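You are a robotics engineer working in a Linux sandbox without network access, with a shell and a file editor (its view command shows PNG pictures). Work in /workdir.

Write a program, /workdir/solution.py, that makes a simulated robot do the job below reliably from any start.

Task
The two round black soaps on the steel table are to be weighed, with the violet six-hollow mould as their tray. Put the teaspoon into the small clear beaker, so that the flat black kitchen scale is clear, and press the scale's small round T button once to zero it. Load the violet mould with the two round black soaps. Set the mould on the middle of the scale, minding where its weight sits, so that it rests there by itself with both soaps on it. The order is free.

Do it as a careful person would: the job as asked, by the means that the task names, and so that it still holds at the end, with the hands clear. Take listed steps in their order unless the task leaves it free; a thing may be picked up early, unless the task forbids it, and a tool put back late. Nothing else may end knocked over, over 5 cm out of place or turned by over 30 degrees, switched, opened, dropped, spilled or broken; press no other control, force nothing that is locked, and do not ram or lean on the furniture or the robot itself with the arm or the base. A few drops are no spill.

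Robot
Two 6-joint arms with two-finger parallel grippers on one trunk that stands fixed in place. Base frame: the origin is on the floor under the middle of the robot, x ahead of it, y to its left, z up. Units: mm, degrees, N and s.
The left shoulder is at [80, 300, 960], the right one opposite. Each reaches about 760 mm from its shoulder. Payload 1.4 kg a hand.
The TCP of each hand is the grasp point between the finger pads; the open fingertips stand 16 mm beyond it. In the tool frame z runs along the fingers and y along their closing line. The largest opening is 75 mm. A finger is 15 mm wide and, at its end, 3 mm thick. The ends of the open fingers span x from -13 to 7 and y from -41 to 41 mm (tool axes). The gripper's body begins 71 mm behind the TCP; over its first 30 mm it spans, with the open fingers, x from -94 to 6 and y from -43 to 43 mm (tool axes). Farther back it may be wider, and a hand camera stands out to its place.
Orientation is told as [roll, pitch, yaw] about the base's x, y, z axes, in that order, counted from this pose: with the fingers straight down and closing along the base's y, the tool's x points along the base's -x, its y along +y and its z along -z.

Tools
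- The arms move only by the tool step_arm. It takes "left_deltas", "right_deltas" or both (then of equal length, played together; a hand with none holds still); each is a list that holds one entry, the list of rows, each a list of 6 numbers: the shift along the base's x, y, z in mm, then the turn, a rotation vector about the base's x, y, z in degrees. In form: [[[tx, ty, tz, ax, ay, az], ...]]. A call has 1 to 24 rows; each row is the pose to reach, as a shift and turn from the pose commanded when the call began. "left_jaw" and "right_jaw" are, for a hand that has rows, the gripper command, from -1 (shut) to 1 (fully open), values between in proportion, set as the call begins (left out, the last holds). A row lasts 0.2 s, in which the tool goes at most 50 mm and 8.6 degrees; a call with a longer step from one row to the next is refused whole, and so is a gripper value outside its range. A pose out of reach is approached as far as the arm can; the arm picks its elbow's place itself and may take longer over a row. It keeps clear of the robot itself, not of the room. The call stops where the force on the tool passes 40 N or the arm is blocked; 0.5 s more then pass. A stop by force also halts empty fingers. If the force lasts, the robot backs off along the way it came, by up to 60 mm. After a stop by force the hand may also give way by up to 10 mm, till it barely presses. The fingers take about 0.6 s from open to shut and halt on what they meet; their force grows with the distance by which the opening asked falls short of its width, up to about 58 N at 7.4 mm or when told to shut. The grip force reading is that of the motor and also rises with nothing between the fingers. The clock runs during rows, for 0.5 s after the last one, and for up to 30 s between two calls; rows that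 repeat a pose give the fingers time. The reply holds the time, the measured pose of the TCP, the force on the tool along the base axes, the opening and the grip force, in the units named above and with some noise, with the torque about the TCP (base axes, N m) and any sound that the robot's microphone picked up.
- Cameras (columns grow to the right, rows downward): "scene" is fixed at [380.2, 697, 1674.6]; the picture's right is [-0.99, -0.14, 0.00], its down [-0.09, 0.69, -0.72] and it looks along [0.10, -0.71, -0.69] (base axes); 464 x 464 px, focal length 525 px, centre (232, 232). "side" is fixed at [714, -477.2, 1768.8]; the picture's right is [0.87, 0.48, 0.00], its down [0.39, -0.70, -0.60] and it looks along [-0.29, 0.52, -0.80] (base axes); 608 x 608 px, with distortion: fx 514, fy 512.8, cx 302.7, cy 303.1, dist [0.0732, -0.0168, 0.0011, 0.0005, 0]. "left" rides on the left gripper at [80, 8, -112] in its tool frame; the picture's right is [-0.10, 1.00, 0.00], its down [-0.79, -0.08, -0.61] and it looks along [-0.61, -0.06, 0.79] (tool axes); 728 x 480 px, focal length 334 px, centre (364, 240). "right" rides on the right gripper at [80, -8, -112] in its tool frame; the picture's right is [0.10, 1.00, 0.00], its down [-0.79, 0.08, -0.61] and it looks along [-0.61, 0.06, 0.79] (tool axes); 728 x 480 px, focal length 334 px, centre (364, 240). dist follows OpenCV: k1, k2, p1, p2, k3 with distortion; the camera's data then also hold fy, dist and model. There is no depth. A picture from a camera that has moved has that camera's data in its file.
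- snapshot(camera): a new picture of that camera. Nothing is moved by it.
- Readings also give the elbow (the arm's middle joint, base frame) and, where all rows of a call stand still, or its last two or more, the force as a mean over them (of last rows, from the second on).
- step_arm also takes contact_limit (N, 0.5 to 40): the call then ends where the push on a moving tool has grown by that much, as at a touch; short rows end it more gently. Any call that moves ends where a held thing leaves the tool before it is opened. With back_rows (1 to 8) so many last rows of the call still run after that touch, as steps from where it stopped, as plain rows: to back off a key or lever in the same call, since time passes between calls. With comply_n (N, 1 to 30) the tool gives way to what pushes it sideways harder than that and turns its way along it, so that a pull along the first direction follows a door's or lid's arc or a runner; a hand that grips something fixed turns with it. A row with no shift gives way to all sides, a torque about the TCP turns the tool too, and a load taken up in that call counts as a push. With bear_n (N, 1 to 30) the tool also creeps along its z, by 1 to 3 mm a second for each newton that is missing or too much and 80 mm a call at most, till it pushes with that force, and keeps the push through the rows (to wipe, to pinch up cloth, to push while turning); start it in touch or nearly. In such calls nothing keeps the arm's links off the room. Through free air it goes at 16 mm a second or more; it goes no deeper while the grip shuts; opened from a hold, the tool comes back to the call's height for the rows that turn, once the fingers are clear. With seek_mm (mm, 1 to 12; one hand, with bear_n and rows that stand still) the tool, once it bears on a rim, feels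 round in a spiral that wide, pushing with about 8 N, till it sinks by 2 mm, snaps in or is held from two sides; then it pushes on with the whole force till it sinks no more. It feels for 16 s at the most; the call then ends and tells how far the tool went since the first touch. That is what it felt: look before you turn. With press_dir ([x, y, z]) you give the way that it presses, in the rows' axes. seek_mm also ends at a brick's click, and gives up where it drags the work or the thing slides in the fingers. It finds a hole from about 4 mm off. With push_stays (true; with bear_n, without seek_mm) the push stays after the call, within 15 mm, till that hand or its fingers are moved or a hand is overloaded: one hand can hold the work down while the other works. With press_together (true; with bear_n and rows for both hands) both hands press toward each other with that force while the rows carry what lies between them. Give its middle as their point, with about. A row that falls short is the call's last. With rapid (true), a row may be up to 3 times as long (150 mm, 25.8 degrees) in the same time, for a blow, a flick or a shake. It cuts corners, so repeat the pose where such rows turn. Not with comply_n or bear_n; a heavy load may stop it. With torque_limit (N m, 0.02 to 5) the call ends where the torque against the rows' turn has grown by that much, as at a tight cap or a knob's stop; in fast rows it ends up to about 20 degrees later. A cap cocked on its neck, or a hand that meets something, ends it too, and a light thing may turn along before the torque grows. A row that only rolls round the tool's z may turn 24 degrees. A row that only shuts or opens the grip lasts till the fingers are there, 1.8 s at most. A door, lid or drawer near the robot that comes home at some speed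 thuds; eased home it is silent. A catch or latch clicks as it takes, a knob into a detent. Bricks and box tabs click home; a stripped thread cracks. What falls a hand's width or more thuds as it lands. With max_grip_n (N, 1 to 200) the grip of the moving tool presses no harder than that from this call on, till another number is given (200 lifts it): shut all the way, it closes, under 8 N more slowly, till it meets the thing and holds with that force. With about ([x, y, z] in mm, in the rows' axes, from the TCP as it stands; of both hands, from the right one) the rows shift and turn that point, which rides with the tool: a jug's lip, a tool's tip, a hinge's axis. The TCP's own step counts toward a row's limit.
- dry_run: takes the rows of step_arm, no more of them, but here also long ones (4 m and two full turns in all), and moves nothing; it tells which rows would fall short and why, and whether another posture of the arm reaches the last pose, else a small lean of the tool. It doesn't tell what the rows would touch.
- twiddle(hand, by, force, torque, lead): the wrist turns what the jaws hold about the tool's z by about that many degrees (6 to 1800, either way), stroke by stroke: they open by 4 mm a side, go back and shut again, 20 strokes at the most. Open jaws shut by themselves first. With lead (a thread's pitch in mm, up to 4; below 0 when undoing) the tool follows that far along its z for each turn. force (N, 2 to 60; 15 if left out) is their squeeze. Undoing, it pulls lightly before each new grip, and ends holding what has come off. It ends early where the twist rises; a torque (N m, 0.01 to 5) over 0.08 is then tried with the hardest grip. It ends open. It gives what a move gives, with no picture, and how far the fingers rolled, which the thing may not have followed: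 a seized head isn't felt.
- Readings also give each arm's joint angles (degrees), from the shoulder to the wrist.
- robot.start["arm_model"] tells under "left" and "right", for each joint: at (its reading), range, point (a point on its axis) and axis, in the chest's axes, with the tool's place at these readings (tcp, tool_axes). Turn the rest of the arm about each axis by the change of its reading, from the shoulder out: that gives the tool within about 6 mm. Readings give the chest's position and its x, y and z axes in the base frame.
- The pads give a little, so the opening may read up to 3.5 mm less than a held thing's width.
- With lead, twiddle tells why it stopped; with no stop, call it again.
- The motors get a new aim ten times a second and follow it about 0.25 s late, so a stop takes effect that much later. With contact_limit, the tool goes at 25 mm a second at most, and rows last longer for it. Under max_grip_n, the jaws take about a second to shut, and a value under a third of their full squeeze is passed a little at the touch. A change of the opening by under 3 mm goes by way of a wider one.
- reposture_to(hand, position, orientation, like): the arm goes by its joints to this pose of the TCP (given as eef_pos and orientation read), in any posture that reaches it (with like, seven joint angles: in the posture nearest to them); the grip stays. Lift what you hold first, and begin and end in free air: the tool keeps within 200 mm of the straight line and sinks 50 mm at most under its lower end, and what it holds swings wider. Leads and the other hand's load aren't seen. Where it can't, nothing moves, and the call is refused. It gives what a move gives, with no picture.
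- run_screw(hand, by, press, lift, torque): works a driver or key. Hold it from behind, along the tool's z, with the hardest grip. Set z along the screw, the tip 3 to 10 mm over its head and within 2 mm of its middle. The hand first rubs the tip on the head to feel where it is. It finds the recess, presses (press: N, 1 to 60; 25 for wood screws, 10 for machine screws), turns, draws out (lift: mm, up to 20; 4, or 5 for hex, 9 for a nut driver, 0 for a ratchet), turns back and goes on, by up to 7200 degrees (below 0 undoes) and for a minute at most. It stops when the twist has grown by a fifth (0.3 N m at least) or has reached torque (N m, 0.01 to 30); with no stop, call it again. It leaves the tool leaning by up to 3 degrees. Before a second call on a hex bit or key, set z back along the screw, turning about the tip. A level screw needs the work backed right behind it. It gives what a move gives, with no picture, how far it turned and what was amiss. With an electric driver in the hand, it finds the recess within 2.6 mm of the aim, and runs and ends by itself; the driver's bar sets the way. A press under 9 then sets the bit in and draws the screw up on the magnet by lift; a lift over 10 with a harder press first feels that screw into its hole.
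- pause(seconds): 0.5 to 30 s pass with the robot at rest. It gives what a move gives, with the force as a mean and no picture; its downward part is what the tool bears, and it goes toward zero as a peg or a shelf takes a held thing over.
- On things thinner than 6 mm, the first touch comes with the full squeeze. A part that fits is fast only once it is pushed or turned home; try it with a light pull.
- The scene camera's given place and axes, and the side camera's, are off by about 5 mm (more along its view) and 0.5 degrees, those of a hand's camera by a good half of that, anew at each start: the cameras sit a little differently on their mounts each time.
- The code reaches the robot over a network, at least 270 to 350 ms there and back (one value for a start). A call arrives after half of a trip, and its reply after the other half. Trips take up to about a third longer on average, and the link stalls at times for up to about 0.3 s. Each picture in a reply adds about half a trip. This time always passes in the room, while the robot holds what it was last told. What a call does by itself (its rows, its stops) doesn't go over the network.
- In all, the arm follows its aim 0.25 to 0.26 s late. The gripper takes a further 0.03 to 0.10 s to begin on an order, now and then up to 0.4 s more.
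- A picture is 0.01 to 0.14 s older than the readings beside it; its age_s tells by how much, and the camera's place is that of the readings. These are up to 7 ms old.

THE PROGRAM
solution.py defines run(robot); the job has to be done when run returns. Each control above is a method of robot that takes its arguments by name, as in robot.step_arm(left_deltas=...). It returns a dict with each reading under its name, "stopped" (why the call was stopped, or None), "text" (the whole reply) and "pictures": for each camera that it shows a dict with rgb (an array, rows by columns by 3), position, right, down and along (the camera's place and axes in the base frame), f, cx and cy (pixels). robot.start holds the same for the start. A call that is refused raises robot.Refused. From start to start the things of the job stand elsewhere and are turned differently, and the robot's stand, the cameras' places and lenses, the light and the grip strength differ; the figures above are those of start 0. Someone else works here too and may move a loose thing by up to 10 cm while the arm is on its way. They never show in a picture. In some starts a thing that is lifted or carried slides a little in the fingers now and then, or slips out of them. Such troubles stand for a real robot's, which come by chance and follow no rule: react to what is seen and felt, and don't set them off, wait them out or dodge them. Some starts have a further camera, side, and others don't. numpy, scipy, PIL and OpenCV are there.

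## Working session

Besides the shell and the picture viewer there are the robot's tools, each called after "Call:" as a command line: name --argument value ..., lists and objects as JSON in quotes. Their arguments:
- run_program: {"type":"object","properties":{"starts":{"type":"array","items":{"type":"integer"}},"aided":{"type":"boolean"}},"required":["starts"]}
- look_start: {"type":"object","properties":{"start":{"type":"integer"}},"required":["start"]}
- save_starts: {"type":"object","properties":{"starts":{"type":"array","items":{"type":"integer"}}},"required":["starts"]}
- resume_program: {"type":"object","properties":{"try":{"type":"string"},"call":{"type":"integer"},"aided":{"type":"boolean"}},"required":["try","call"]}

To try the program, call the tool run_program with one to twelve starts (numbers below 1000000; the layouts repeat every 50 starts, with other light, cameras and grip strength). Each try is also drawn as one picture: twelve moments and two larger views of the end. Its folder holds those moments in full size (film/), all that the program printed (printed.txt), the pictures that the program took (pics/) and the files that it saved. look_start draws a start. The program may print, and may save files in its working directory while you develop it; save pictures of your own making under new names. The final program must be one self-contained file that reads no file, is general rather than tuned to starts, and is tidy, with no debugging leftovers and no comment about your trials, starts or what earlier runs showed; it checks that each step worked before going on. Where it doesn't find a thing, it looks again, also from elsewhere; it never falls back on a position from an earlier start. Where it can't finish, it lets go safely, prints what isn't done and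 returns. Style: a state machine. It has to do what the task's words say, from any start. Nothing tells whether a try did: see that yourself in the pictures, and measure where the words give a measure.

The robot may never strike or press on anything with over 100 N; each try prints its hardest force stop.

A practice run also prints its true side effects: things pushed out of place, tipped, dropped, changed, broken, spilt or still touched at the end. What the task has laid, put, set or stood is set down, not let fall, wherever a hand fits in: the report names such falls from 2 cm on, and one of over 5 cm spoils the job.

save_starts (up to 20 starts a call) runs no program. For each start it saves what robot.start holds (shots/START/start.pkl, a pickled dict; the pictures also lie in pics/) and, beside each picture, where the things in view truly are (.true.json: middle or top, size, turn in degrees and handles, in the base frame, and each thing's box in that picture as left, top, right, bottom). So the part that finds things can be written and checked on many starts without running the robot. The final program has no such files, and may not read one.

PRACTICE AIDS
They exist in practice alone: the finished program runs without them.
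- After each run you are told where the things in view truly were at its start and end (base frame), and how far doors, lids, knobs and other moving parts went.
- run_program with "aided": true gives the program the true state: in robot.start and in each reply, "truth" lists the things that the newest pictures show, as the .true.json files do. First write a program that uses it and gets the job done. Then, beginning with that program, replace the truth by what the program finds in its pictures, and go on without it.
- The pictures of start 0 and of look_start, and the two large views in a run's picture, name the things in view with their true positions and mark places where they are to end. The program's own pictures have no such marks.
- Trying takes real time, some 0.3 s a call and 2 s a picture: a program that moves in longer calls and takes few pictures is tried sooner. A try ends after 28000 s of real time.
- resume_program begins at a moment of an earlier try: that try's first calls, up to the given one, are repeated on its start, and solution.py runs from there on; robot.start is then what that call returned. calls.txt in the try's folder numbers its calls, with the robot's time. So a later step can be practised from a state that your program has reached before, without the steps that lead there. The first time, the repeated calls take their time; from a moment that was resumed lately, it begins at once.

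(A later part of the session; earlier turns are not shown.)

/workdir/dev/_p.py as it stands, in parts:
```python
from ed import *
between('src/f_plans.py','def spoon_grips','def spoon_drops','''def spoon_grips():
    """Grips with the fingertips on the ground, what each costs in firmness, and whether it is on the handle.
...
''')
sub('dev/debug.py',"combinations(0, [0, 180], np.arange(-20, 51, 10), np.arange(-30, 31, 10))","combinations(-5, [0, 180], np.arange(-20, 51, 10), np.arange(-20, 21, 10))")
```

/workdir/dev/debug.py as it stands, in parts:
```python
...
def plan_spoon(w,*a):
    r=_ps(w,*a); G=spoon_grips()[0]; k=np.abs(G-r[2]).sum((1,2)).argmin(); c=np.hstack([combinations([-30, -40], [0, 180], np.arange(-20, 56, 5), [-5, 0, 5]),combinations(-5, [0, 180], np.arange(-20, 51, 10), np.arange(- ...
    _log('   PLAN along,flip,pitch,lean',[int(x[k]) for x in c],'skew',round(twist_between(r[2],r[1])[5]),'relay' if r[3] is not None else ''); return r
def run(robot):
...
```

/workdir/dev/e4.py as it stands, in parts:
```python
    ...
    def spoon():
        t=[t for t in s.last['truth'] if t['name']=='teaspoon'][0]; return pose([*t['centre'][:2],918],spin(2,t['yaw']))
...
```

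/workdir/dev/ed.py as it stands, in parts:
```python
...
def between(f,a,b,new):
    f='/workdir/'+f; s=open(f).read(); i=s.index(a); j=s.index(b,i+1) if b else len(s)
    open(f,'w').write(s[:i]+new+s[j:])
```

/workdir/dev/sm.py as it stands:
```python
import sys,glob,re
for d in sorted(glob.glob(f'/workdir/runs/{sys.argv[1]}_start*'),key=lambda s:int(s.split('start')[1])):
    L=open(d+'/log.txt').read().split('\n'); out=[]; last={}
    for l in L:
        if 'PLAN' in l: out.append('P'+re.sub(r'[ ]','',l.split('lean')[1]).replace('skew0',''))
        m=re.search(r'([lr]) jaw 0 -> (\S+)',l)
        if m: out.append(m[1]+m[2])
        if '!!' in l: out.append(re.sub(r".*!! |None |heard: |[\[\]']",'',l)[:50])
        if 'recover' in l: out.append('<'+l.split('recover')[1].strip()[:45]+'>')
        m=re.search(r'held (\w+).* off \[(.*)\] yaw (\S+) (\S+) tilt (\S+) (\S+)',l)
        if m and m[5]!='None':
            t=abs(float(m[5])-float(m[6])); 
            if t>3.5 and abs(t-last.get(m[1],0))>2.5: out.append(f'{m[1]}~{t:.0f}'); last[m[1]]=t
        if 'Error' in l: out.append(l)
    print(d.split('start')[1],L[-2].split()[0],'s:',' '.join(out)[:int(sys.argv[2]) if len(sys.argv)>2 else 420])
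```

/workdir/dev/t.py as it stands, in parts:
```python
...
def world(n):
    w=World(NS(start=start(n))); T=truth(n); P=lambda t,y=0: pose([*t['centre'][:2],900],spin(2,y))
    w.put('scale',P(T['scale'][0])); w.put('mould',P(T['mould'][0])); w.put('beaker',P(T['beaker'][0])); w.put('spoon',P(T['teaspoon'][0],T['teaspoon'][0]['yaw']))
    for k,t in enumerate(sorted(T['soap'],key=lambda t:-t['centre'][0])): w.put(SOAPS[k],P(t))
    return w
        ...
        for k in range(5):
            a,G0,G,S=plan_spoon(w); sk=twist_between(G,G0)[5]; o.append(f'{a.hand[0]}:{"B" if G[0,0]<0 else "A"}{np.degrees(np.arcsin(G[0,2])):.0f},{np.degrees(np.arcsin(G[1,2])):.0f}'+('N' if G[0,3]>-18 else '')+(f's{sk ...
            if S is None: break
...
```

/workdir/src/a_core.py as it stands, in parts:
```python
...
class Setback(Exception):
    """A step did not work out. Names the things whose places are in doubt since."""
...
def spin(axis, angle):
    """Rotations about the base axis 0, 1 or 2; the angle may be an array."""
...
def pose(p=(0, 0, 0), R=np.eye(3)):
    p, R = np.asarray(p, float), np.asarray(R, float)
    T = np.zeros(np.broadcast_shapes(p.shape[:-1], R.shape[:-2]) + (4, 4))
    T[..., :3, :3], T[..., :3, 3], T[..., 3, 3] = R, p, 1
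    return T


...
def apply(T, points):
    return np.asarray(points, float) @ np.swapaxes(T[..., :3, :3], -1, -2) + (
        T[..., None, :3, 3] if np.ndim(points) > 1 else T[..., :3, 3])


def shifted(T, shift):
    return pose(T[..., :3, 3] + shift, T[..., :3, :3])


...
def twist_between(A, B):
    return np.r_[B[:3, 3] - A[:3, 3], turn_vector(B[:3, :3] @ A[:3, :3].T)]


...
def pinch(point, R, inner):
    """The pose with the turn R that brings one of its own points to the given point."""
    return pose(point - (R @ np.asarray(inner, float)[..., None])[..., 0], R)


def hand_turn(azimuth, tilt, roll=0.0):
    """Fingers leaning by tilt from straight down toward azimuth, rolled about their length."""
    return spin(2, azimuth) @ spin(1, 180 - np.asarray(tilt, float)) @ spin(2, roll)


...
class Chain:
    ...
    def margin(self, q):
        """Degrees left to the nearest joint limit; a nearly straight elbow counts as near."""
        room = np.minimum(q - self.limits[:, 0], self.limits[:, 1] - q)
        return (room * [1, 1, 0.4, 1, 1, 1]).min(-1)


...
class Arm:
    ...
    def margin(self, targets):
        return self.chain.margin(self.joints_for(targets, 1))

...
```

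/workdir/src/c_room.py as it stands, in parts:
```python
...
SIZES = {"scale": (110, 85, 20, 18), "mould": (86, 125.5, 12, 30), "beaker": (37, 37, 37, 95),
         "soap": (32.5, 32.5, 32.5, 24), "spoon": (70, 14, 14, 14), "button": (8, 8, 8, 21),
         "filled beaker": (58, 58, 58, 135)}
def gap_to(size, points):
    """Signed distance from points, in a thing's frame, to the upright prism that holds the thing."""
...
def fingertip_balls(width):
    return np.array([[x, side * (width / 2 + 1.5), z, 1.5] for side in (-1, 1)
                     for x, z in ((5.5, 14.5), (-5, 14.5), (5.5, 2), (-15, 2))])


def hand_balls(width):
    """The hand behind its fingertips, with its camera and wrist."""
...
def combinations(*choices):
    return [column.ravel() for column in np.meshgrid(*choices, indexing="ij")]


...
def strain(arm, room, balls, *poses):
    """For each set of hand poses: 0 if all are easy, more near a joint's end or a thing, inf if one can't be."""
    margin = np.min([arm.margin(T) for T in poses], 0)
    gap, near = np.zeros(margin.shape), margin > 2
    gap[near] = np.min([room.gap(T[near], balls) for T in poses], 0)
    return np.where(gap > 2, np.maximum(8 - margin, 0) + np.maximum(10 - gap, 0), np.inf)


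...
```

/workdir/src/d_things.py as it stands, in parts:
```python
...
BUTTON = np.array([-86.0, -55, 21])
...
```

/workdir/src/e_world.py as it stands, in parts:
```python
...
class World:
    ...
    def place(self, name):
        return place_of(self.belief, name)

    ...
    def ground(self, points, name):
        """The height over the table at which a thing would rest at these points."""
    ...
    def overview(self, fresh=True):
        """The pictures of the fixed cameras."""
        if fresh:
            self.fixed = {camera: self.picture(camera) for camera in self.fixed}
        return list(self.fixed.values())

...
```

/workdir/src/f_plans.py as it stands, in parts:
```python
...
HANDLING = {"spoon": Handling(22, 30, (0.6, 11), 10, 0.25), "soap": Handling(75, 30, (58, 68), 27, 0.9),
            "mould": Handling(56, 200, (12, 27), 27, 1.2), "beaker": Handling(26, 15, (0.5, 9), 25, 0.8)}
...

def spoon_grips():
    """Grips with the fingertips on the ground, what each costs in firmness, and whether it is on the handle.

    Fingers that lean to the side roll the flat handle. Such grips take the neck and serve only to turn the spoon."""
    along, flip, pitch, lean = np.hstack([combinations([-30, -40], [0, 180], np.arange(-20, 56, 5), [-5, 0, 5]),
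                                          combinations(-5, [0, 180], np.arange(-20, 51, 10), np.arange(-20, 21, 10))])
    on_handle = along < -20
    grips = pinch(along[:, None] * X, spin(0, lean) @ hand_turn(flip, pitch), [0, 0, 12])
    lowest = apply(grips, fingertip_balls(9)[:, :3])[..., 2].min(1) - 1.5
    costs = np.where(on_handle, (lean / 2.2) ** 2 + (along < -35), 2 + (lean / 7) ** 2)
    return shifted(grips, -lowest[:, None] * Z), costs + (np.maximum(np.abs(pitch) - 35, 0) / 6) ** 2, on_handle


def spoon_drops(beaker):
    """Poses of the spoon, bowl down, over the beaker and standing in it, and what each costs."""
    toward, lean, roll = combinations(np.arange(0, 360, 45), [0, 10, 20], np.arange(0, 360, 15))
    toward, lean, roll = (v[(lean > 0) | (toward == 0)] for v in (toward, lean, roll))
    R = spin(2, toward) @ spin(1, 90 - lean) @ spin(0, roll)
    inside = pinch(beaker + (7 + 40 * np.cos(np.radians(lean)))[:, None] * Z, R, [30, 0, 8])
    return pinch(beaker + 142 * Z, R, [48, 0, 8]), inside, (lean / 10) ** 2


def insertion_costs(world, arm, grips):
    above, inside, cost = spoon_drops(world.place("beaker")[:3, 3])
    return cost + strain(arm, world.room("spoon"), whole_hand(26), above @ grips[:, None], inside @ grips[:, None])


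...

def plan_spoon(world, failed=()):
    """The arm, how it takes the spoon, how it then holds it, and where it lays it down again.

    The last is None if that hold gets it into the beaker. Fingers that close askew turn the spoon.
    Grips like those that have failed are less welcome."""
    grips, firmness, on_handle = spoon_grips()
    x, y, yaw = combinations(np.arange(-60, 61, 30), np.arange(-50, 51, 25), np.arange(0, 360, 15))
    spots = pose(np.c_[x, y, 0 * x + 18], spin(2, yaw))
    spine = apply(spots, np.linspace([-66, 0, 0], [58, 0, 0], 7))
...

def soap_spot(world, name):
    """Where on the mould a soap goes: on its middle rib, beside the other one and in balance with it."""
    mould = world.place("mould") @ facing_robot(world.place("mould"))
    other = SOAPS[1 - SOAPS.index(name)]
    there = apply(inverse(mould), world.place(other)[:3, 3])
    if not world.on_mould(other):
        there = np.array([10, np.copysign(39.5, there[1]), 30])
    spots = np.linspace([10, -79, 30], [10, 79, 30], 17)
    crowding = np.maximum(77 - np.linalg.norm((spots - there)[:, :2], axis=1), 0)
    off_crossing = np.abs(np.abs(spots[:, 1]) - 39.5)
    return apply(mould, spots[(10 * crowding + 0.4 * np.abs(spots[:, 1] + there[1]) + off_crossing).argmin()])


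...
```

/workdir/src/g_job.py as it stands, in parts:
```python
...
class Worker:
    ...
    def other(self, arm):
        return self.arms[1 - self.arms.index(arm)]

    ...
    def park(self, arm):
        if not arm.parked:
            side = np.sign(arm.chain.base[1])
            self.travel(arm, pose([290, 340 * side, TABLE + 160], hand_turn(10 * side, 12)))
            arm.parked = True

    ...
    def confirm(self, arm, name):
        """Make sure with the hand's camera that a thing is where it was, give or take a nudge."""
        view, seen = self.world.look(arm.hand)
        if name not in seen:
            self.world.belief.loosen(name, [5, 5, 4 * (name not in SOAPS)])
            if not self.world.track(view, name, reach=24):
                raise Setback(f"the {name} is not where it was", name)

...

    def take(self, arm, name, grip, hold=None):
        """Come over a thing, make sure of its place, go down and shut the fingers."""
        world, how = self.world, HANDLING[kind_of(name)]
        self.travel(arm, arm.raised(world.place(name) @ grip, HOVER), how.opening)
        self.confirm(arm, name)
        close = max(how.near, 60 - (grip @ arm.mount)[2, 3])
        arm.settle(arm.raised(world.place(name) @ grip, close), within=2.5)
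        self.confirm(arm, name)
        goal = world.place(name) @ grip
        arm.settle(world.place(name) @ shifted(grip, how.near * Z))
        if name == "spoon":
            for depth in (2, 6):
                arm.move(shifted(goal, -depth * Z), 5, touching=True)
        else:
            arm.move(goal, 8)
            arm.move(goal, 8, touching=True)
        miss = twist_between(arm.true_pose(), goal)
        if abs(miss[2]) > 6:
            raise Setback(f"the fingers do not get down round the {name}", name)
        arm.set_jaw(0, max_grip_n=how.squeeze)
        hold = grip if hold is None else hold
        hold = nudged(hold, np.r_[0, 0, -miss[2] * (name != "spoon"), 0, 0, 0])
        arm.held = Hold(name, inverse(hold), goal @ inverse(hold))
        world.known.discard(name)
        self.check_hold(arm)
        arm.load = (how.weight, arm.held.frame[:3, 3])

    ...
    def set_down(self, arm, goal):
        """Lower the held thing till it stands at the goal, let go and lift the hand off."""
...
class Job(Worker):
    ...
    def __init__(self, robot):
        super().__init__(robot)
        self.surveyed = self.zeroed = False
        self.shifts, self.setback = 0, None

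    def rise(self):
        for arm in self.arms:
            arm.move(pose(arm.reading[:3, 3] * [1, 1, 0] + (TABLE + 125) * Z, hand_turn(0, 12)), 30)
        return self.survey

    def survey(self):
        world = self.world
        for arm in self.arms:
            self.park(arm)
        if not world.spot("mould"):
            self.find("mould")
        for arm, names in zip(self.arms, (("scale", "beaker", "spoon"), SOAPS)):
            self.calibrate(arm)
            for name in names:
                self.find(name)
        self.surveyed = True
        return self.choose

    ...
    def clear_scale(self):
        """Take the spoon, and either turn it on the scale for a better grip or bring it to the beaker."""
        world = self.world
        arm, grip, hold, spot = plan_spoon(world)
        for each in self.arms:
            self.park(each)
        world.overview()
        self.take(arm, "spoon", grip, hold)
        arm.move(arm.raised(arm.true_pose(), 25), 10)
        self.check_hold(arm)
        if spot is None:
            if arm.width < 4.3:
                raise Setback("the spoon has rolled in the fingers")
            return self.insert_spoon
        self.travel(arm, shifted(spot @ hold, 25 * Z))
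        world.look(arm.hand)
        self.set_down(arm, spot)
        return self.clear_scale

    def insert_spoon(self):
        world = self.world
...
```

```bash
cd /workdir/dev; ls ../shots/*/pics/*side.png | wc -l; ls -d ../shots/* | wc -l; ls ../shots | sort -n | tail -5 | tr '\n' ' '; ./p <<'E'
between('src/f_plans.py','def plan_spoon','def soap_spot','''def relay_spots(world):
    """Poses in which the spoon may be laid down on the scale, clear of its edges and its button."""
    x, y, yaw = combinations(np.arange(-60, 61, 30), np.arange(-50, 51, 25), np.arange(0, 360, 15))
    spots = pose(np.c_[x, y, 0 * x + 18], spin(2, yaw))
    spine = apply(spots, np.linspace([-66, 0, 0], [58, 0, 0], 7))
    safe = (gap_to(SIZES["scale"], spine - 999 * Z) < -8) & (np.linalg.norm(spine - BUTTON, axis=-1) > 32)
    return world.place("scale") @ spots[safe.all(1)]


def plan_spoon(world, failed):
    """The arm, its grip and opening, how it then holds the spoon, and where it lays it down again.

    The last is None if that hold gets it into the beaker. Fingers that close askew turn the spoon.
    Grips like those that have failed are less welcome."""
    holds, firmness, on_handle = spoon_holds()
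    arms, room, spots = list(world.arms.values()), world.room("spoon"), relay_spots(world)

    def strains(poses, width):
        return np.stack([strain(arm, room, hand_balls(width), poses, shifted(poses, 25 * Z)) for arm in arms], -2)

    finish = np.full((len(arms), len(holds)), np.inf)
    finish[:, on_handle] = [insertion_costs(world, arm, holds[on_handle]).min(1) for arm in arms]
    onward, on_spots = finish, strains(spots[:, None] @ holds, 24)
    for _ in range(3):
        relaid = 14 + on_spots + (on_spots + firmness + onward).min((1, 2))[:, None, None]
        onward = np.minimum(finish, relaid.min(0))
    best = (np.inf,)
    for skew in (0, -15, 15, -30, 30, -45, 45):
        opening = HANDLING["spoon"].opening + 0.5 * abs(skew)
        grips = pose(R=spin(2, skew)) @ grounded(holds, opening - 13)
        costs = strains(world.place("spoon") @ grips, opening) + firmness + onward + (skew / 15) ** 2
        costs[:, on_handle & (skew != 0)] = np.inf
        for grip in failed:
            costs += 5 * (np.abs(grips - grip)[:, :3, :3].max((1, 2)) < 0.12)
        a, g = np.unravel_index(costs.argmin(), costs.shape)
        if costs[a, g] < best[0]:
            spot = None if finish[a, g] <= onward[a, g] else spots[relaid[:, a, g].argmin()]
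            best = costs[a, g], arms[a], grips[g], opening, holds[g], spot
    if not np.isfinite(best[0]):
        raise Setback("no hand can get the spoon into the beaker from where it lies")
    return best[1:]


''')
between('src/f_plans.py','def spoon_grips','def spoon_drops','''def grounded(grips, width):
    """The grips at the height at which fingers that are this far apart touch the ground."""
    lowest = apply(grips, fingertip_balls(width)[:, :3])[..., 2].min(1) - 1.5
    return shifted(grips, -lowest[:, None] * Z)


def spoon_holds():
    """Ways to hold the spoon, what each costs in firmness, and whether it is by the handle.

    Fingers that lean to the side roll the flat handle. They take the neck and serve only to turn the spoon."""
    along, flip, pitch, lean = np.hstack([combinations([-30, -40], [0, 180], np.arange(-20, 56, 5), [-5, 0, 5]),
                                          combinations(-5, [0, 180], np.arange(-20, 51, 10), np.arange(-20, 21, 10))])
    on_handle = along < -20
    holds = grounded(pinch(along[:, None] * X, spin(0, lean) @ hand_turn(flip, pitch), [0, 0, 12]), 9)
    costs = np.where(on_handle, (lean / 2.2) ** 2 + (along < -35), 2 + (lean / 7) ** 2)
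    return holds, costs + (np.maximum(np.abs(pitch) - 35, 0) / 6) ** 2, on_handle


''')
sub('src/g_job.py','''    def take(self, arm, name, grip, hold=None):''','''    def take(self, arm, name, grip, opening=None, hold=None):''',
'''HOVER), how.opening)
''','''HOVER), opening or how.opening)
''',
'''        self.confirm(arm, name)
        close =''','''        self.confirm(arm, name)
        if arm.margin(world.place(name) @ grip) < -1:
            raise Setback(f"the {name} lies out of reach for this grip")
        close =''',
'''        arm, grip, hold, spot = plan_spoon(world)
        for each in self.arms:
            self.park(each)
        world.overview()
        self.take(arm, "spoon", grip, hold)
''','''        arm, grip, opening, hold, spot = plan_spoon(world, self.tried_grips)
        self.tried_grips.append(grip)
        self.park(self.other(arm))
        self.take(arm, "spoon", grip, opening, hold)
''',
'''        self.set_down(arm, spot)
''','''        self.set_down(arm, spot)
        self.tried_grips.pop()
        self.confirm(arm, "spoon")
''',
'''        self.shifts, self.setback = 0, None
''','''        self.shifts, self.tried_grips, self.setback = 0, [], None
''',
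'''        self.surveyed = True
''','''        for arm in self.arms:
            self.park(arm)
        world.overview()
        self.surveyed = True
''')
sub('dev/debug.py','G=spoon_grips()[0]; k=np.abs(G-r[2])','G=spoon_holds()[0]; k=np.abs(G-r[3])',"twist_between(r[2],r[1])[5]),'relay' if r[3] is not None","twist_between(r[3],r[1])[5]),'relay' if r[4] is not None")
sub('dev/t.py','a,G0,G,S=plan_spoon(w)','a,G0,_,G,S=plan_spoon(w,[])')
E
```

```text
49
49
45 46 47 48 49 built
```

Call:
run_program --starts '[26,23,3,10,30,41,44,49,2,17]' --aided true

```text
start 26: the program ran to its end; ended at 512 s after 316 calls; force stops 0; side effects: none; picture: runs/022_start26/film.png
truly, at the start (base frame, mm): teaspoon middle [673.0, 32.0, 925.0], turned 46.0 degrees; lab beaker middle [676.0, 227.0, 947.0], turned 130.0 degrees; kitchen scale tare button middle [534.0, -5.0, 919.0], slid to -0.0 (shut 0.0, open 2.0); round charcoal soap middle [530.0, -380.0, 912.0], turned -90.0 degrees; left violet soap mould middle [570.0, -180.0, 915.0], turned 0.0 degrees; round charcoal soap middle [650.0, -380.0, 912.0], turned -90.0 degrees; kitchen scale pan top [638.0, 50.0, 918.0], turned -90.0 degrees; kitchen scale middle [620.0, 50.0, 909.0], turned -90.0 degrees; splash goggles middle [816.0, 441.0, 919.0], turned -87.0 degrees
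truly, at the end (base frame, mm): teaspoon middle [698.0, 229.0, 971.0], turned -166.0 degrees; lab beaker middle [676.0, 227.0, 947.0], turned 130.0 degrees; kitchen scale tare button middle [534.0, -5.0, 919.0], slid to -0.0 (shut 0.0, open 2.0); round charcoal soap middle [642.0, 6.0, 960.0], turned -63.0 degrees; left violet soap mould middle [635.0, 53.0, 933.0], turned 5.0 degrees; round charcoal soap middle [597.0, 75.0, 960.0], turned -79.0 degrees; kitchen scale pan top [638.0, 50.0, 918.0], turned -90.0 degrees
truly, parts that move: kitchen scale tare button slides from 0 (shut) to 2 (open) mm: -0 at the start, -0 to -0 on the way, -0 at the end; blender's run key slides from 0 (shut) to 2 (open) mm: -0 at the start, -0 to -0 on the way, -0 at the end
clear_scale: the spoon has rolled in the fingers
done

start 23: the program ran to its end; ended at 382 s after 228 calls; force stops 0; side effects: none; picture: runs/022_start23/film.png
truly, at the start (base frame, mm): teaspoon middle [673.0, 145.0, 925.0], turned -138.0 degrees; lab beaker middle [688.0, 333.0, 947.0], turned 43.0 degrees; kitchen scale tare button middle [534.0, 95.0, 919.0], slid to -0.0 (shut 0.0, open 2.0); round charcoal soap middle [530.0, -280.0, 912.0], turned -90.0 degrees; left violet soap mould middle [570.0, -80.0, 915.0], turned 0.0 degrees; round charcoal soap middle [650.0, -280.0, 912.0], turned -90.0 degrees; kitchen scale pan top [638.0, 150.0, 918.0], turned -90.0 degrees; kitchen scale middle [620.0, 150.0, 909.0], turned -90.0 degrees
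truly, at the end (base frame, mm): teaspoon middle [711.0, 340.0, 971.0], turned -174.0 degrees; lab beaker middle [688.0, 333.0, 947.0], turned 43.0 degrees; kitchen scale tare button middle [534.0, 95.0, 919.0], slid to -0.0 (shut 0.0, open 2.0); round charcoal soap middle [653.0, 111.0, 960.0], turned -69.0 degrees; left violet soap mould middle [640.0, 149.0, 933.0], turned 5.0 degrees; round charcoal soap middle [647.0, 190.0, 960.0], turned -75.0 degrees; kitchen scale pan top [638.0, 150.0, 918.0], turned -90.0 degrees; kitchen scale middle [620.0, 150.0, 909.0], turned -90.0 degrees
truly, parts that move: kitchen scale tare button slides from 0 (shut) to 2 (open) mm: -0 at the start, -0 to -0 on the way, -0 at the end; induction plate heat dial turns from 210 (shut) to 0 (open) degrees: 210 at the start, 210 to 210 on the way, 210 at the end
clear_scale: the spoon is not where it was
clear_scale: the spoon is not held well (0.1 mm)
clear_scale: the spoon is not where it was
done

start 3: the program ran to its end; ended at 538 s after 339 calls; force stops 0; side effects: none; picture: runs/022_start3/film.png
truly, at the start (base frame, mm): teaspoon middle [556.0, 98.0, 925.0], turned -174.0 degrees; lab beaker middle [467.0, 223.0, 947.0], turned -140.0 degrees; kitchen scale tare button middle [484.0, -5.0, 919.0], slid to -0.0 (shut 0.0, open 2.0); round charcoal soap middle [480.0, -380.0, 912.0], turned -90.0 degrees; left violet soap mould middle [520.0, -180.0, 915.0], turned 0.0 degrees; round charcoal soap middle [600.0, -380.0, 912.0], turned -90.0 degrees; kitchen scale pan top [588.0, 50.0, 918.0], turned -90.0 degrees; kitchen scale middle [570.0, 50.0, 909.0], turned -90.0 degrees
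truly, at the end (base frame, mm): teaspoon middle [483.0, 240.0, 970.0], turned -152.0 degrees; lab beaker middle [467.0, 223.0, 947.0], turned -140.0 degrees; kitchen scale tare button middle [484.0, -5.0, 919.0], slid to -0.0 (shut 0.0, open 2.0); round charcoal soap middle [604.0, 16.0, 960.0], turned -40.0 degrees; left violet soap mould middle [585.0, 51.0, 933.0], turned 9.0 degrees; round charcoal soap middle [589.0, 92.0, 960.0], turned -53.0 degrees; kitchen scale pan top [588.0, 50.0, 918.0], turned -90.0 degrees; kitchen scale middle [570.0, 50.0, 909.0], turned -90.0 degrees
truly, parts that move: kitchen scale tare button slides from 0 (shut) to 2 (open) mm: -0 at the start, -0 to -0 on the way, -0 at the end
clear_scale: the spoon is not where it was
clear_scale: the spoon is not where it was
clear_scale: the spoon is not where it was
clear_scale: the spoon is not where it was
clear_scale: the right arm was stopped: stopped in row 7 (right hand): the held thing left the tool; the commanded pose is now the measured one
clear_scale: the spoon is not where it was
done

start 10: the program ran to its end; ended at 342 s after 207 calls; force stops 0; side effects: none; picture: runs/022_start10/film.png
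truly, at the start (base frame, mm): teaspoon middle [596.0, 73.0, 925.0], turned -169.0 degrees; lab beaker middle [612.0, 354.0, 947.0], turned 35.0 degrees; kitchen scale tare button middle [534.0, 45.0, 919.0], slid to -0.0 (shut 0.0, open 2.0); round charcoal soap middle [530.0, -330.0, 912.0], turned -90.0 degrees; left violet soap mould middle [570.0, -130.0, 915.0], turned 0.0 degrees; round charcoal soap middle [650.0, -330.0, 912.0], turned -90.0 degrees; kitchen scale pan top [638.0, 100.0, 918.0], turned -90.0 degrees; kitchen scale middle [620.0, 100.0, 909.0], turned -90.0 degrees; splash goggles middle [816.0, 491.0, 919.0], turned -87.0 degrees
truly, at the end (base frame, mm): teaspoon middle [559.0, 101.0, 925.0], turned -49.0 degrees; lab beaker middle [612.0, 354.0, 947.0], turned 35.0 degrees; kitchen scale tare button middle [534.0, 45.0, 919.0], slid to -0.0 (shut 0.0, open 2.0); round charcoal soap middle [530.0, -330.0, 912.0], turned -90.0 degrees; left violet soap mould middle [570.0, -130.0, 915.0], turned 0.0 degrees; round charcoal soap middle [650.0, -330.0, 912.0], turned -90.0 degrees; kitchen scale pan top [638.0, 100.0, 918.0], turned -90.0 degrees; kitchen scale middle [620.0, 100.0, 909.0], turned -90.0 degrees; jug of lye solution middle [890.0, 300.0, 972.0], turned 110.0 degrees
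truly, parts that move: kitchen scale tare button slides from 0 (shut) to 2 (open) mm: -0 at the start, -0 to -0 on the way, -0 at the end; blender's run key slides from 0 (shut) to 2 (open) mm: -0 at the start, -0 to -0 on the way, -0 at the end
clear_scale: the spoon is not where it was
clear_scale: the spoon is not where it was
clear_scale: the spoon is not held well (0.0 mm)
clear_scale: the spoon is not where it was
clear_scale: the spoon is not held well (0.2 mm)
clear_scale: the spoon is not where it was
not done

start 30: the program ran to its end; ended at 358 s after 224 calls; force stops 0; side effects: none; picture: runs/022_start30/film.png
truly, at the start (base frame, mm): teaspoon middle [565.0, 44.0, 925.0], turned 90.0 degrees; lab beaker middle [528.0, 277.0, 947.0], turned 66.0 degrees; kitchen scale tare button middle [534.0, -5.0, 919.0], slid to -0.0 (shut 0.0, open 2.0); round charcoal soap middle [530.0, -380.0, 912.0], turned -90.0 degrees; left violet soap mould middle [570.0, -180.0, 915.0], turned 0.0 degrees; round charcoal soap middle [650.0, -380.0, 912.0], turned -90.0 degrees; kitchen scale pan top [638.0, 50.0, 918.0], turned -90.0 degrees; kitchen scale middle [620.0, 50.0, 909.0], turned -90.0 degrees
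truly, at the end (base frame, mm): teaspoon middle [509.0, 285.0, 971.0], turned -39.0 degrees; lab beaker middle [528.0, 277.0, 947.0], turned 66.0 degrees; kitchen scale tare button middle [534.0, -5.0, 919.0], slid to -0.0 (shut 0.0, open 2.0); round charcoal soap middle [651.0, 19.0, 960.0], turned -66.0 degrees; left violet soap mould middle [635.0, 55.0, 933.0], turned 11.0 degrees; round charcoal soap middle [635.0, 97.0, 960.0], turned -49.0 degrees; kitchen scale pan top [638.0, 50.0, 918.0], turned -90.0 degrees
truly, parts that move: kitchen scale tare button slides from 0 (shut) to 2 (open) mm: -0 at the start, -0 to -0 on the way, -0 at the end
clear_scale: the spoon is not held well (0.0 mm)
clear_scale: the spoon is not where it was
clear_scale: the spoon is not where it was
done

start 41: the program ran to its end; ended at 282 s after 195 calls; force stops 0; side effects: none; picture: runs/022_start41/film.png
truly, at the start (base frame, mm): teaspoon middle [596.0, 32.0, 925.0], turned -94.0 degrees; lab beaker middle [565.0, 299.0, 947.0], turned -91.0 degrees; kitchen scale tare button middle [434.0, -5.0, 919.0], slid to -0.0 (shut 0.0, open 2.0); round charcoal soap middle [430.0, -380.0, 912.0], turned -90.0 degrees; left violet soap mould middle [470.0, -180.0, 915.0], turned 0.0 degrees; round charcoal soap middle [550.0, -380.0, 912.0], turned -90.0 degrees; kitchen scale pan top [538.0, 50.0, 918.0], turned -90.0 degrees; kitchen scale middle [520.0, 50.0, 909.0], turned -90.0 degrees; splash goggles middle [716.0, 441.0, 919.0], turned -87.0 degrees
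truly, at the end (base frame, mm): teaspoon middle [580.0, 316.0, 973.0], turned -129.0 degrees; lab beaker middle [564.0, 298.0, 947.0], turned -91.0 degrees; kitchen scale tare button middle [434.0, -5.0, 919.0], slid to -0.0 (shut 0.0, open 2.0); round charcoal soap middle [553.0, 18.0, 960.0], turned -47.0 degrees; left violet soap mould middle [536.0, 54.0, 933.0], turned 10.0 degrees; round charcoal soap middle [537.0, 96.0, 960.0], turned -50.0 degrees; kitchen scale pan top [538.0, 50.0, 918.0], turned -90.0 degrees; kitchen scale middle [520.0, 50.0, 909.0], turned -90.0 degrees; splash goggles middle [716.0, 441.0, 919.0], turned -87.0 degrees
truly, parts that move: kitchen scale tare button slides from 0 (shut) to 2 (open) mm: -0 at the start, -0 to -0 on the way, -0 at the end
clear_scale: the spoon is not where it was
done

start 44: the program ran to its end; ended at 176 s after 101 calls; force stops 0; side effects: teaspoon on the floor; picture: runs/022_start44/film.png
truly, at the start (base frame, mm): teaspoon middle [611.0, 154.0, 925.0], turned -132.0 degrees; lab beaker middle [586.0, 444.0, 947.0], turned 56.0 degrees; kitchen scale tare button middle [534.0, 95.0, 919.0], slid to -0.0 (shut 0.0, open 2.0); round charcoal soap middle [530.0, -280.0, 912.0], turned -90.0 degrees; left violet soap mould middle [570.0, -80.0, 915.0], turned 0.0 degrees; round charcoal soap middle [650.0, -280.0, 912.0], turned -90.0 degrees; kitchen scale pan top [638.0, 150.0, 918.0], turned -90.0 degrees; kitchen scale middle [620.0, 150.0, 909.0], turned -90.0 degrees
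truly, at the end (base frame, mm): lab beaker middle [586.0, 444.0, 947.0], turned 56.0 degrees; kitchen scale tare button middle [534.0, 95.0, 919.0], slid to -0.0 (shut 0.0, open 2.0); round charcoal soap middle [530.0, -280.0, 912.0], turned -90.0 degrees; left violet soap mould middle [570.0, -80.0, 915.0], turned 0.0 degrees; round charcoal soap middle [650.0, -280.0, 912.0], turned -90.0 degrees; kitchen scale pan top [638.0, 150.0, 918.0], turned -90.0 degrees; kitchen scale middle [620.0, 150.0, 909.0], turned -90.0 degrees
truly, parts that move: kitchen scale tare button slides from 0 (shut) to 2 (open) mm: -0 at the start, -0 to -0 on the way, -0 at the end; blender's run key slides from 0 (shut) to 2 (open) mm: -0 at the start, -0 to -0 on the way, -0 at the end
insert_spoon: the left arm was stopped: stopped in row 1 (left hand): the held thing left the tool; the commanded pose is now the measured one
clear_scale: no hand can get the spoon into the beaker from where it lies
clear_scale: no hand can get the spoon into the beaker from where it lies
clear_scale: no hand can get the spoon into the beaker from where it lies
clear_scale: no hand can get the spoon into the beaker from where it lies
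clear_scale: no hand can get the spoon into the beaker from where it lies
clear_scale: no hand can get the spoon into the beaker from where it lies
not done

start 49: the program ran to its end; ended at 219 s after 124 calls; force stops 0; side effects: none; picture: runs/022_start49/film.png
truly, at the start (base frame, mm): teaspoon middle [617.0, 72.0, 925.0], turned -103.0 degrees; lab beaker middle [589.0, 212.0, 947.0], turned -67.0 degrees; kitchen scale tare button middle [484.0, -5.0, 919.0], slid to -0.0 (shut 0.0, open 2.0); round charcoal soap middle [480.0, -380.0, 912.0], turned -90.0 degrees; left violet soap mould middle [520.0, -180.0, 915.0], turned 0.0 degrees; round charcoal soap middle [600.0, -380.0, 912.0], turned -90.0 degrees; kitchen scale pan top [588.0, 50.0, 918.0], turned -90.0 degrees; kitchen scale middle [570.0, 50.0, 909.0], turned -90.0 degrees
truly, at the end (base frame, mm): teaspoon middle [508.0, 22.0, 925.0], turned -81.0 degrees; lab beaker middle [588.0, 228.0, 947.0], turned -62.0 degrees; kitchen scale tare button middle [484.0, -5.0, 919.0], slid to -0.0 (shut 0.0, open 2.0); round charcoal soap middle [480.0, -380.0, 912.0], turned -90.0 degrees; left violet soap mould middle [520.0, -180.0, 915.0], turned 0.0 degrees; round charcoal soap middle [600.0, -380.0, 912.0], turned -90.0 degrees; kitchen scale pan top [588.0, 50.0, 918.0], turned -90.0 degrees; kitchen scale middle [570.0, 50.0, 909.0], turned -90.0 degrees
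truly, parts that move: kitchen scale tare button slides from 0 (shut) to 2 (open) mm: -0 at the start, -0 to -0 on the way, -0 at the end
clear_scale: the spoon is not where it was
clear_scale: the spoon is not where it was
clear_scale: the spoon is not where it was
clear_scale: the spoon is not where it was
clear_scale: the spoon is not where it was
clear_scale: the spoon is not where it was
clear_scale: the spoon is not where it was
clear_scale: the spoon is not where it was
not done

start 2: the program ran to its end; ended at 230 s after 130 calls; force stops 0; side effects: none; picture: runs/022_start2/film.png
truly, at the start (base frame, mm): teaspoon middle [622.0, 128.0, 925.0], turned 119.0 degrees; lab beaker middle [452.0, 356.0, 947.0], turned -168.0 degrees; kitchen scale tare button middle [484.0, 45.0, 919.0], slid to -0.0 (shut 0.0, open 2.0); round charcoal soap middle [480.0, -330.0, 912.0], turned -90.0 degrees; left violet soap mould middle [520.0, -130.0, 915.0], turned 0.0 degrees; round charcoal soap middle [600.0, -330.0, 912.0], turned -90.0 degrees; kitchen scale pan top [588.0, 100.0, 918.0], turned -90.0 degrees; kitchen scale middle [570.0, 100.0, 909.0], turned -90.0 degrees
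truly, at the end (base frame, mm): teaspoon middle [516.0, 72.0, 925.0], turned -86.0 degrees; lab beaker middle [452.0, 356.0, 947.0], turned -168.0 degrees; kitchen scale tare button middle [484.0, 45.0, 919.0], slid to -0.0 (shut 0.0, open 2.0); round charcoal soap middle [480.0, -330.0, 912.0], turned -90.0 degrees; left violet soap mould middle [520.0, -130.0, 915.0], turned 0.0 degrees; round charcoal soap middle [600.0, -330.0, 912.0], turned -90.0 degrees; kitchen scale pan top [588.0, 100.0, 918.0], turned -90.0 degrees; kitchen scale middle [570.0, 100.0, 909.0], turned -90.0 degrees
truly, parts that move: kitchen scale tare button slides from 0 (shut) to 2 (open) mm: -0 at the start, -0 to -0 on the way, -0 at the end
clear_scale: the spoon is not held well (0.0 mm)
clear_scale: the spoon is not where it was
clear_scale: the spoon is not where it was
clear_scale: the spoon is not where it was
clear_scale: the spoon is not where it was
clear_scale: the spoon is not where it was
clear_scale: the spoon is not where it was
not done

start 17: the program ran to its end; ended at 296 s after 191 calls; force stops 0; side effects: none; picture: runs/022_start17/film.png
truly, at the start (base frame, mm): teaspoon middle [559.0, 127.0, 925.0], turned -87.0 degrees; lab beaker middle [525.0, 290.0, 947.0], turned -82.0 degrees; kitchen scale tare button middle [484.0, 45.0, 919.0], slid to -0.0 (shut 0.0, open 2.0); round charcoal soap middle [480.0, -330.0, 912.0], turned -90.0 degrees; left violet soap mould middle [520.0, -130.0, 915.0], turned 0.0 degrees; round charcoal soap middle [600.0, -330.0, 912.0], turned -90.0 degrees; kitchen scale pan top [588.0, 100.0, 918.0], turned -90.0 degrees; kitchen scale middle [570.0, 100.0, 909.0], turned -90.0 degrees
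truly, at the end (base frame, mm): teaspoon middle [536.0, 307.0, 971.0], turned -128.0 degrees; lab beaker middle [525.0, 290.0, 947.0], turned -82.0 degrees; kitchen scale tare button middle [484.0, 45.0, 919.0], slid to -0.0 (shut 0.0, open 2.0); round charcoal soap middle [604.0, 65.0, 960.0], turned -50.0 degrees; left violet soap mould middle [587.0, 101.0, 933.0], turned 10.0 degrees; round charcoal soap middle [589.0, 143.0, 960.0], turned -49.0 degrees; kitchen scale pan top [588.0, 100.0, 918.0], turned -90.0 degrees; kitchen scale middle [570.0, 100.0, 909.0], turned -90.0 degrees
truly, parts that move: kitchen scale tare button slides from 0 (shut) to 2 (open) mm: -0 at the start, -0 to -0 on the way, -0 at the end
clear_scale: the spoon is not where it was
done
```

```bash
cd /workdir; python3 dev/sm.py 022 700 | sed 's/<the spoon is not where it was>/<NW>/g; s/the spoon is not held well/NH/g; s/relay/R/g'
```

```text
2 228.7 s: P[-5,180,40,-20]R l0.0 <NH (0.0 mm)> P[-5,180,40,0]R l5.4 spoon~12 P[-5,0,20,10]skew30R l2.4 spoon~76 <NW> P[-40,0,40,0] <NW> P[-40,0,30,0] <NW> P[-40,0,40,0] <NW> P[-40,0,50,0] <NW> P[-40,0,30,0] <NW>
3 537.6 s: P[-5,180,40,-20]skew-15R l2.2 spoon~71 <NW> P[-5,0,40,0]skew-30R <NW> P[-5,180,50,-20]skew15R l2.2 <NW> P[-5,0,40,-10]skew-15R r1.9 spoon~80 <NW> P[-30,0,40,0]R r6.4 spoon~12 stopped in row 7 (right hand): the held thing left spoon~15 <the right arm was stopped: stopped in row 7 (> P[-5,0,40,0]skew-15R r2.0 spoon~89 spoon~92 <NW> P[-5,0,40,0]skew-15R r5.4 spoon~20 P[-40,0,30,0] l7.2 spoon~12 spoon~8 l0.0 click r62.7 r63.1 r19.3
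10 341.9 s: P[-5,180,50,-10]R l5.7 spoon~4 P[-5,0,30,-20]skew-30R l2.1 spoon~67 spoon~71 P[-5,180,-20,-10]skew-15R l1.9 spoon~78 spoon~82 <NW> P[-5,180,-20,-10]skew-15R <NW> P[-5,180,-20,-20]skew-30R l0.0 <NH (0.0 mm)> P[-5,0,40,-10]skew-45R <NW> P[-5,0,40,-20]skew-45R l0.2 <NH (0.2 mm)> P[-5,0,50,-10]skew-45R l1.9 spoon~76 spoon~69 spoon~80 <NW>
17 296.2 s: P[-5,0,20,10]skew15R l2.1 spoon~76 <NW> P[-40,0,30,0] l6.7 spoon~12 l0.0 click r62.7 r62.7 l18.5
23 381.3 s: P[-5,180,40,20]skew-15R <NW> P[-5,0,10,20]skew30R l0.1 <NH (0.1 mm)> P[-5,0,40,20]skew15R l1.8 spoon~63 spoon~69 spoon~65 <NW> P[-40,180,-20,0] l7.2 spoon~10 l0.0 click r63.2 r63.7 l19.5
26 511.3 s: P[-5,0,50,-20]skew-30R l2.1 spoon~68 spoon~72 P[-30,0,45,0]R r6.3 spoon~16 spoon~19 P[-40,180,-20,-5] l6.6 spoon~82 <the spoon has rolled in the fingers> spoon~86 spoon~83 P[-40,0,45,0]R r1.4 spoon~89 spoon~92 P[-40,0,45,0]R r6.6 spoon~17 spoon~20 P[-40,180,-20,-5] l7.2 spoon~4 l0.2 click r62.3 r62.8 r18.8
30 358.1 s: P[-5,0,30,-20]skew-45R l0.0 <NH (0.0 mm)> P[-5,0,40,-20]skew-30R l1.8 spoon~67 spoon~71 <NW> P[-40,0,40,0] <NW> P[-40,0,50,0] l6.4 spoon~18 spoon~10 l0.0 click r63.2 r62.6 r18.7
41 282.3 s: P[-5,0,40,10]skew30R l1.8 spoon~73 spoon~77 <NW> P[-40,0,30,0] l7.8 spoon~8 spoon~5 l0.0 click r62.3 r62.7 r18.4
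44 159.8 s: P[-5,0,0,20]skew15R l2.0 spoon~64 spoon~67 P[-40,180,-20,5] l7.2 spoon~175 stopped in row 1 (left hand): the held thing left  spoon~45 <the left arm was stopped: stopped in row 1 (l> <no hand can get the spoon into the beaker fro> <no hand can get the spoon into the beaker fro> <no hand can get the spoon into the beaker fro> <no hand can get the spoon into the beaker fro> <no hand can get the spoon into the beaker fro> <no hand can get the spoon into the beaker fro>
49 217.6 s: l6.5 P[-5,0,40,10]skew45R l2.0 spoon~74 spoon~78 spoon~75 <NW> P[-40,0,35,-5] <NW> P[-40,0,35,5] <NW> P[-40,0,25,-5] <NW> P[-40,0,45,5] <NW> P[-40,0,25,5] <NW> P[-40,0,35,-5] <NW> P[-40,0,35,5] <NW>
```

```bash
cd /workdir; grep -n -E "spoon|=====|PLAN|jaw" runs/022_start49/log.txt | sed -E 's/ +/ /g' | cut -c1-130 | sed -n '/PLAN/,$p' | head -60
```

```text
117: 81.2 c54 PLAN along,flip,pitch,lean [-5, 0, 40, 10] skew 45 relay
118: 81.2 c54 -- take left spoon
125: 87.1 c56 ok spoon 77/100=0.77 s0 err [ 3.6 -1.1] 2
132: 93.0 c60 ok spoon 48/73=0.66 s1 err [ 3.5 -1. ] 2
136: 101.9 c64 l jaw 0 -> 2.0
137: 103.6 c66 held spoon in hand off [-2.7 -5.1 -0.4] yaw -66.0 -56 tilt 76 2 w 2.0
139: 106.9 c68 held spoon in hand off [-4.9 -2.7 -0.3] yaw -69.0 -59 tilt 78 0 w 2.0
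146: 109.4 c71 held spoon in hand off [-4.4 -3.8 -0.6] yaw -69.0 -59 tilt 77 0 w 2.0
148: 112.0 c73 held spoon in hand off [-4.8 -3.3 0.6] yaw -69.0 -59 tilt 77 1 w 2.0
150: 114.1 c75 held spoon in hand off [-4. -2.9 -0.2] yaw -69.0 -59 tilt 76 1 w 2.0
152: 117.1 c76 l jaw 22 -> 21.5
158: 119.0 c78 NO spoon 31/89=0.35 s1 err [4.9 1.1] 22
159: 119.0 c78 NO spoon 29/87=0.33 s2 err [4.9 1.1] 22
160: 119.0 c78 ===== recover the spoon is not where it was
170: 125.6 c82 ok spoon 34/64=0.53 s4 err [-3.6 -5.4] 17
176: 125.6 c82 NO spoon 17/64=0.27 s2 err [-3.4 -5.4] 17
177: 125.6 c82 ===== make_room 
178: 125.6 c82 ===== clear_scale 
179: 125.6 c82 PLAN along,flip,pitch,lean [-40, 0, 35, -5] skew 0 
180: 125.6 c82 -- take left spoon
186: 132.2 c84 NO spoon 29/85=0.34 s0 err [-3.5 -5.5] 17
187: 132.2 c84 NO spoon 27/89=0.30 s1 err [-3.5 -5.5] 17
188: 132.2 c84 ===== recover the spoon is not where it was
198: 138.6 c88 ok spoon 32/64=0.50 s0 err [-5.4 -5.3] 17
204: 138.6 c88 ok spoon 31/64=0.48 s3 err [-7.2 -4.1] 17
205: 138.6 c88 ===== make_room 
206: 138.6 c88 ===== clear_scale 
207: 138.6 c88 PLAN along,flip,pitch,lean [-40, 0, 35, 5] skew 0 
208: 138.6 c88 -- take left spoon
214: 145.4 c90 NO spoon 32/91=0.35 s1 err [-7.2 -4.1] 17
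215: 145.4 c90 NO spoon 39/91=0.43 s1 err [-7.2 -4.1] 17
216: 145.4 c90 ===== recover the spoon is not where it was
226: 151.7 c94 ok spoon 37/64=0.58 s0 err [-6.7 -4.1] 17
232: 151.7 c94 ok spoon 30/64=0.47 s1 err [-7.9 -3.3] 16
233: 151.7 c94 ===== make_room 
234: 151.7 c94 ===== clear_scale 
235: 151.7 c94 PLAN along,flip,pitch,lean [-40, 0, 25, -5] skew 0 
236: 151.7 c94 -- take left spoon
241: 158.7 c96 NO spoon 18/85=0.21 s0 err [-7.9 -3.4] 16
242: 158.7 c96 NO spoon 25/78=0.32 s1 err [-7.9 -3.4] 16
243: 158.7 c96 ===== recover the spoon is not where it was
253: 164.6 c100 ok spoon 37/64=0.58 s0 err [-8.8 -2.2] 16
259: 164.6 c100 ok spoon 36/64=0.56 s0 err [-9.1 -1.6] 16
260: 164.6 c100 ===== make_room 
261: 164.6 c100 ===== clear_scale 
262: 164.6 c100 PLAN along,flip,pitch,lean [-40, 0, 45, 5] skew 0 
263: 164.6 c100 -- take left spoon
269: 171.6 c102 NO spoon 25/100=0.25 s0 err [-9.2 -1.6] 16
270: 171.6 c102 NO spoon 37/100=0.37 s1 err [-9.2 -1.6] 16
271: 171.6 c102 ===== recover the spoon is not where it was
281: 178.1 c106 ok spoon 40/64=0.62 s2 err [-4.8 -0.2] 12
287: 178.1 c106 ok spoon 38/64=0.59 s1 err [-6. -0.1] 13
288: 178.1 c106 ===== make_room 
289: 178.1 c106 ===== clear_scale 
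290: 178.1 c106 PLAN along,flip,pitch,lean [-40, 0, 25, 5] skew 0 
291: 178.1 c106 -- take left spoon
296: 184.9 c108 NO spoon 20/87=0.23 s1 err [-6. -0.1] 13
297: 184.9 c108 NO spoon 36/85=0.42 s1 err [-6. -0.1] 13
298: 184.9 c108 ===== recover the spoon is not where it was
308: 191.4 c112 ok spoon 39/64=0.61 s0 err [-5.6 -0.3] 12
```

```bash
cd /workdir; sed -n '/PLAN.*-40, 180/,$p' runs/022_start44/log.txt | sed -E 's/ +/ /g' | grep -v -E "(ok|NO) (scale|mould|soap)" | cut -c1-150 | head -52
```

```text
 85.1 c54 PLAN along,flip,pitch,lean [-40, 180, -20, 5] skew 0 
 85.1 c54 -- take left spoon
 95.0 c56 l 26r [551. 193. 983.] tilt 20 miss [ 3.7 -1.5 -2.1] 0.7 w 22.2 F 3 mg 4 
 95.0 c57 pic 25 left
 95.0 c57 ok spoon 64/87=0.74 s3 err [-1.7 -1.8] 4
 97.0 c58 l 2r [553. 193. 939.] tilt 20 miss [-3.5 0.7 -5.1] 1.8 w 22.2 F 4 mg 8 
 98.2 c59 l 1r [553. 191. 940.] tilt 20 miss [-3.7 -1. -4.7] 1.4 w 22.3 F 4 mg 10 
 99.7 c60 l 1r [559. 194. 946.] tilt 21 miss [2.8 1.2 1.9] 0.6 w 22.2 F 13 mg 10 
 101.0 c61 l 1r [555. 192. 941.] tilt 20 miss [-1.2 -0. -3.5] 0.5 w 22.2 F 7 mg 10 
 101.0 c62 pic 26 left
 101.0 c62 ok spoon 62/78=0.79 s1 err [-1.7 -1.8] 3
 102.8 c63 l 1r [556. 192. 948.] tilt 21 miss [-0.7 -0.2 3.5] 0.2 w 22.2 F 1 mg 9 
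 104.0 c64 l 1r [557. 192. 945.] tilt 21 miss [-0. 0.1 0.9] 0.2 w 22.2 F 5 mg 9 
 105.7 c65 l 3r [556. 192. 939.] tilt 21 miss [-0.3 -0.4 6.9] 0.7 w 22.3 F 8 mg 10 T
 107.3 c66 l 3r [556. 192. 938.] tilt 21 miss [-0.4 -0.6 9.9] 0.9 w 22.3 F 6 mg 11 T [-0.2 0.6 0.8 -0.9 -0.8 0. ] [-0.2 0.6 0.4 -0.4 -0.3 -0. ]
 109.8 c67 l jaw 0 -> 7.2
 111.4 c69 held spoon in hand off [ -7.2 -37. -27.1] yaw -116.0 -90 tilt 176 1 w 7.2
 111.4 c69 l 3r [557. 191. 962.] tilt 22 miss [-0.2 -0.1 -0.8] 0.3 w 7.2 F 8 mg 8 
 111.4 c69 ===== insert_spoon 
 113.1 c70 !! stopped in row 1 (left hand): the held thing left the tool; the commanded pose is now the measured one ['heard: thud, thud']
 113.1 c71 held spoon in hand off [ 63.5 -319.9 -912.4] yaw 2.0 -90 tilt 46 1 w 0.0
 113.1 c71 l 31r [557. 192. 962.] tilt 22 miss [ -20.9 -249. -183. ] 94.5 w 0.0 F 1 mg 4 [ 3.9 -26.5 20.7 -48.3 -69.1 66.7] [0. 0. 0. 0. 0. 0.]
 113.1 c71 ===== recover the left arm was stopped: stopped in row 1 (left hand): the held thing left the tool; the commanded pose is now the measured 
 115.6 c72 l jaw 22 -> 21.8
 117.5 c73 l 4r [ 521. 199. 1010.] tilt 22 miss [-3.5 0.1 -2. ] 0.9 w 21.8 F 7 mg 4 
 121.2 c74 l 13r [ 290. 339. 1061.] tilt 12 miss [-0.2 -1.3 0.7] 0.4 w 74.9 F 3 mg 4 
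 121.2 c75 pic 29 scene
 121.2 c76 pic 30 side
 121.2 c76 ok beaker 89/105=0.85 s2 err [-1. 1.6]
 121.2 c76 NO spoon 25/64=0.39 s4 err [314.8 81.3] -91
 121.2 c76 ok beaker 89/105=0.85 s2 err [-1.4 1.6]
 121.2 c76 NO spoon 27/64=0.42 s1 err [314.8 81.3] -91
 121.2 c76 -- find spoon
 125.0 c77 l 8r [ 483. 171. 1066.] tilt 26 miss [ 4.1 -1.1 1.6] 0.7 w 74.9 F 5 mg 8 
 125.0 c78 pic 31 left
 125.0 c78 NO spoon 5/100=0.05 s1 
 125.0 c78 cand spoon [(0.38, [537.0, 67.0, 917.0]), (0.36, [547.0, 55.0, 900.0]), (0.35, [465.0, 7.0, 900.0])]
 129.3 c79 l 3r [ 487. 192. 1063.] tilt 25 miss [-0.2 0.8 -0.6] 0.4 w 74.9 F 8 mg 9 
 129.3 c80 pic 32 left
 129.3 c80 cand spoon [(0.44, [540.0, 68.0, 917.0]), (0.42, [552.0, 53.0, 900.0]), (0.42, [554.0, 53.0, 900.0])]
 129.3 c81 pic 33 scene
 129.3 c82 pic 34 side
 129.3 c82 cand spoon [(0.49, [772.0, 410.0, 900.0]), (0.43, [708.0, 174.0, 917.0]), (0.32, [480.0, -313.0, 900.0])]
 129.3 c82 cand spoon [(0.53, [726.0, -234.0, 900.0]), (0.39, [712.0, 131.0, 917.0]), (0.32, [664.0, 40.0, 900.0])]
 142.9 c83 l 8r [ 289. 340. 1059.] tilt 12 miss [-1.5 -0. -0.5] 0.3 w 74.9 F 3 mg 7 
 146.0 c84 r 10r [ 614. -246. 1023.] tilt 41 miss [ 3.2 -0.8 2.9] 0.7 w 75.2 F 7 mg 10 
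 146.0 c85 pic 35 right
 146.0 c85 cand spoon [(0.23, [633.0, -80.0, 931.0]), (0.21, [677.0, -248.0, 900.0]), (0.2, [846.0, -244.0, 900.0])]
 150.9 c86 r 10r [ 290. -338. 1061.] tilt 12 miss [0.2 1.5 0.5] 0.5 w 75.2 F 4 mg 7 
 153.8 c87 l 9r [ 589. 383. 1061.] tilt 40 miss [ 0.3 1.1 -0.4] 0.3 w 74.9 F 8 mg 7 
 153.8 c88 pic 36 left
 153.8 c88 ok beaker 36/62=0.58 s1 err [-1.6 1.1]
```

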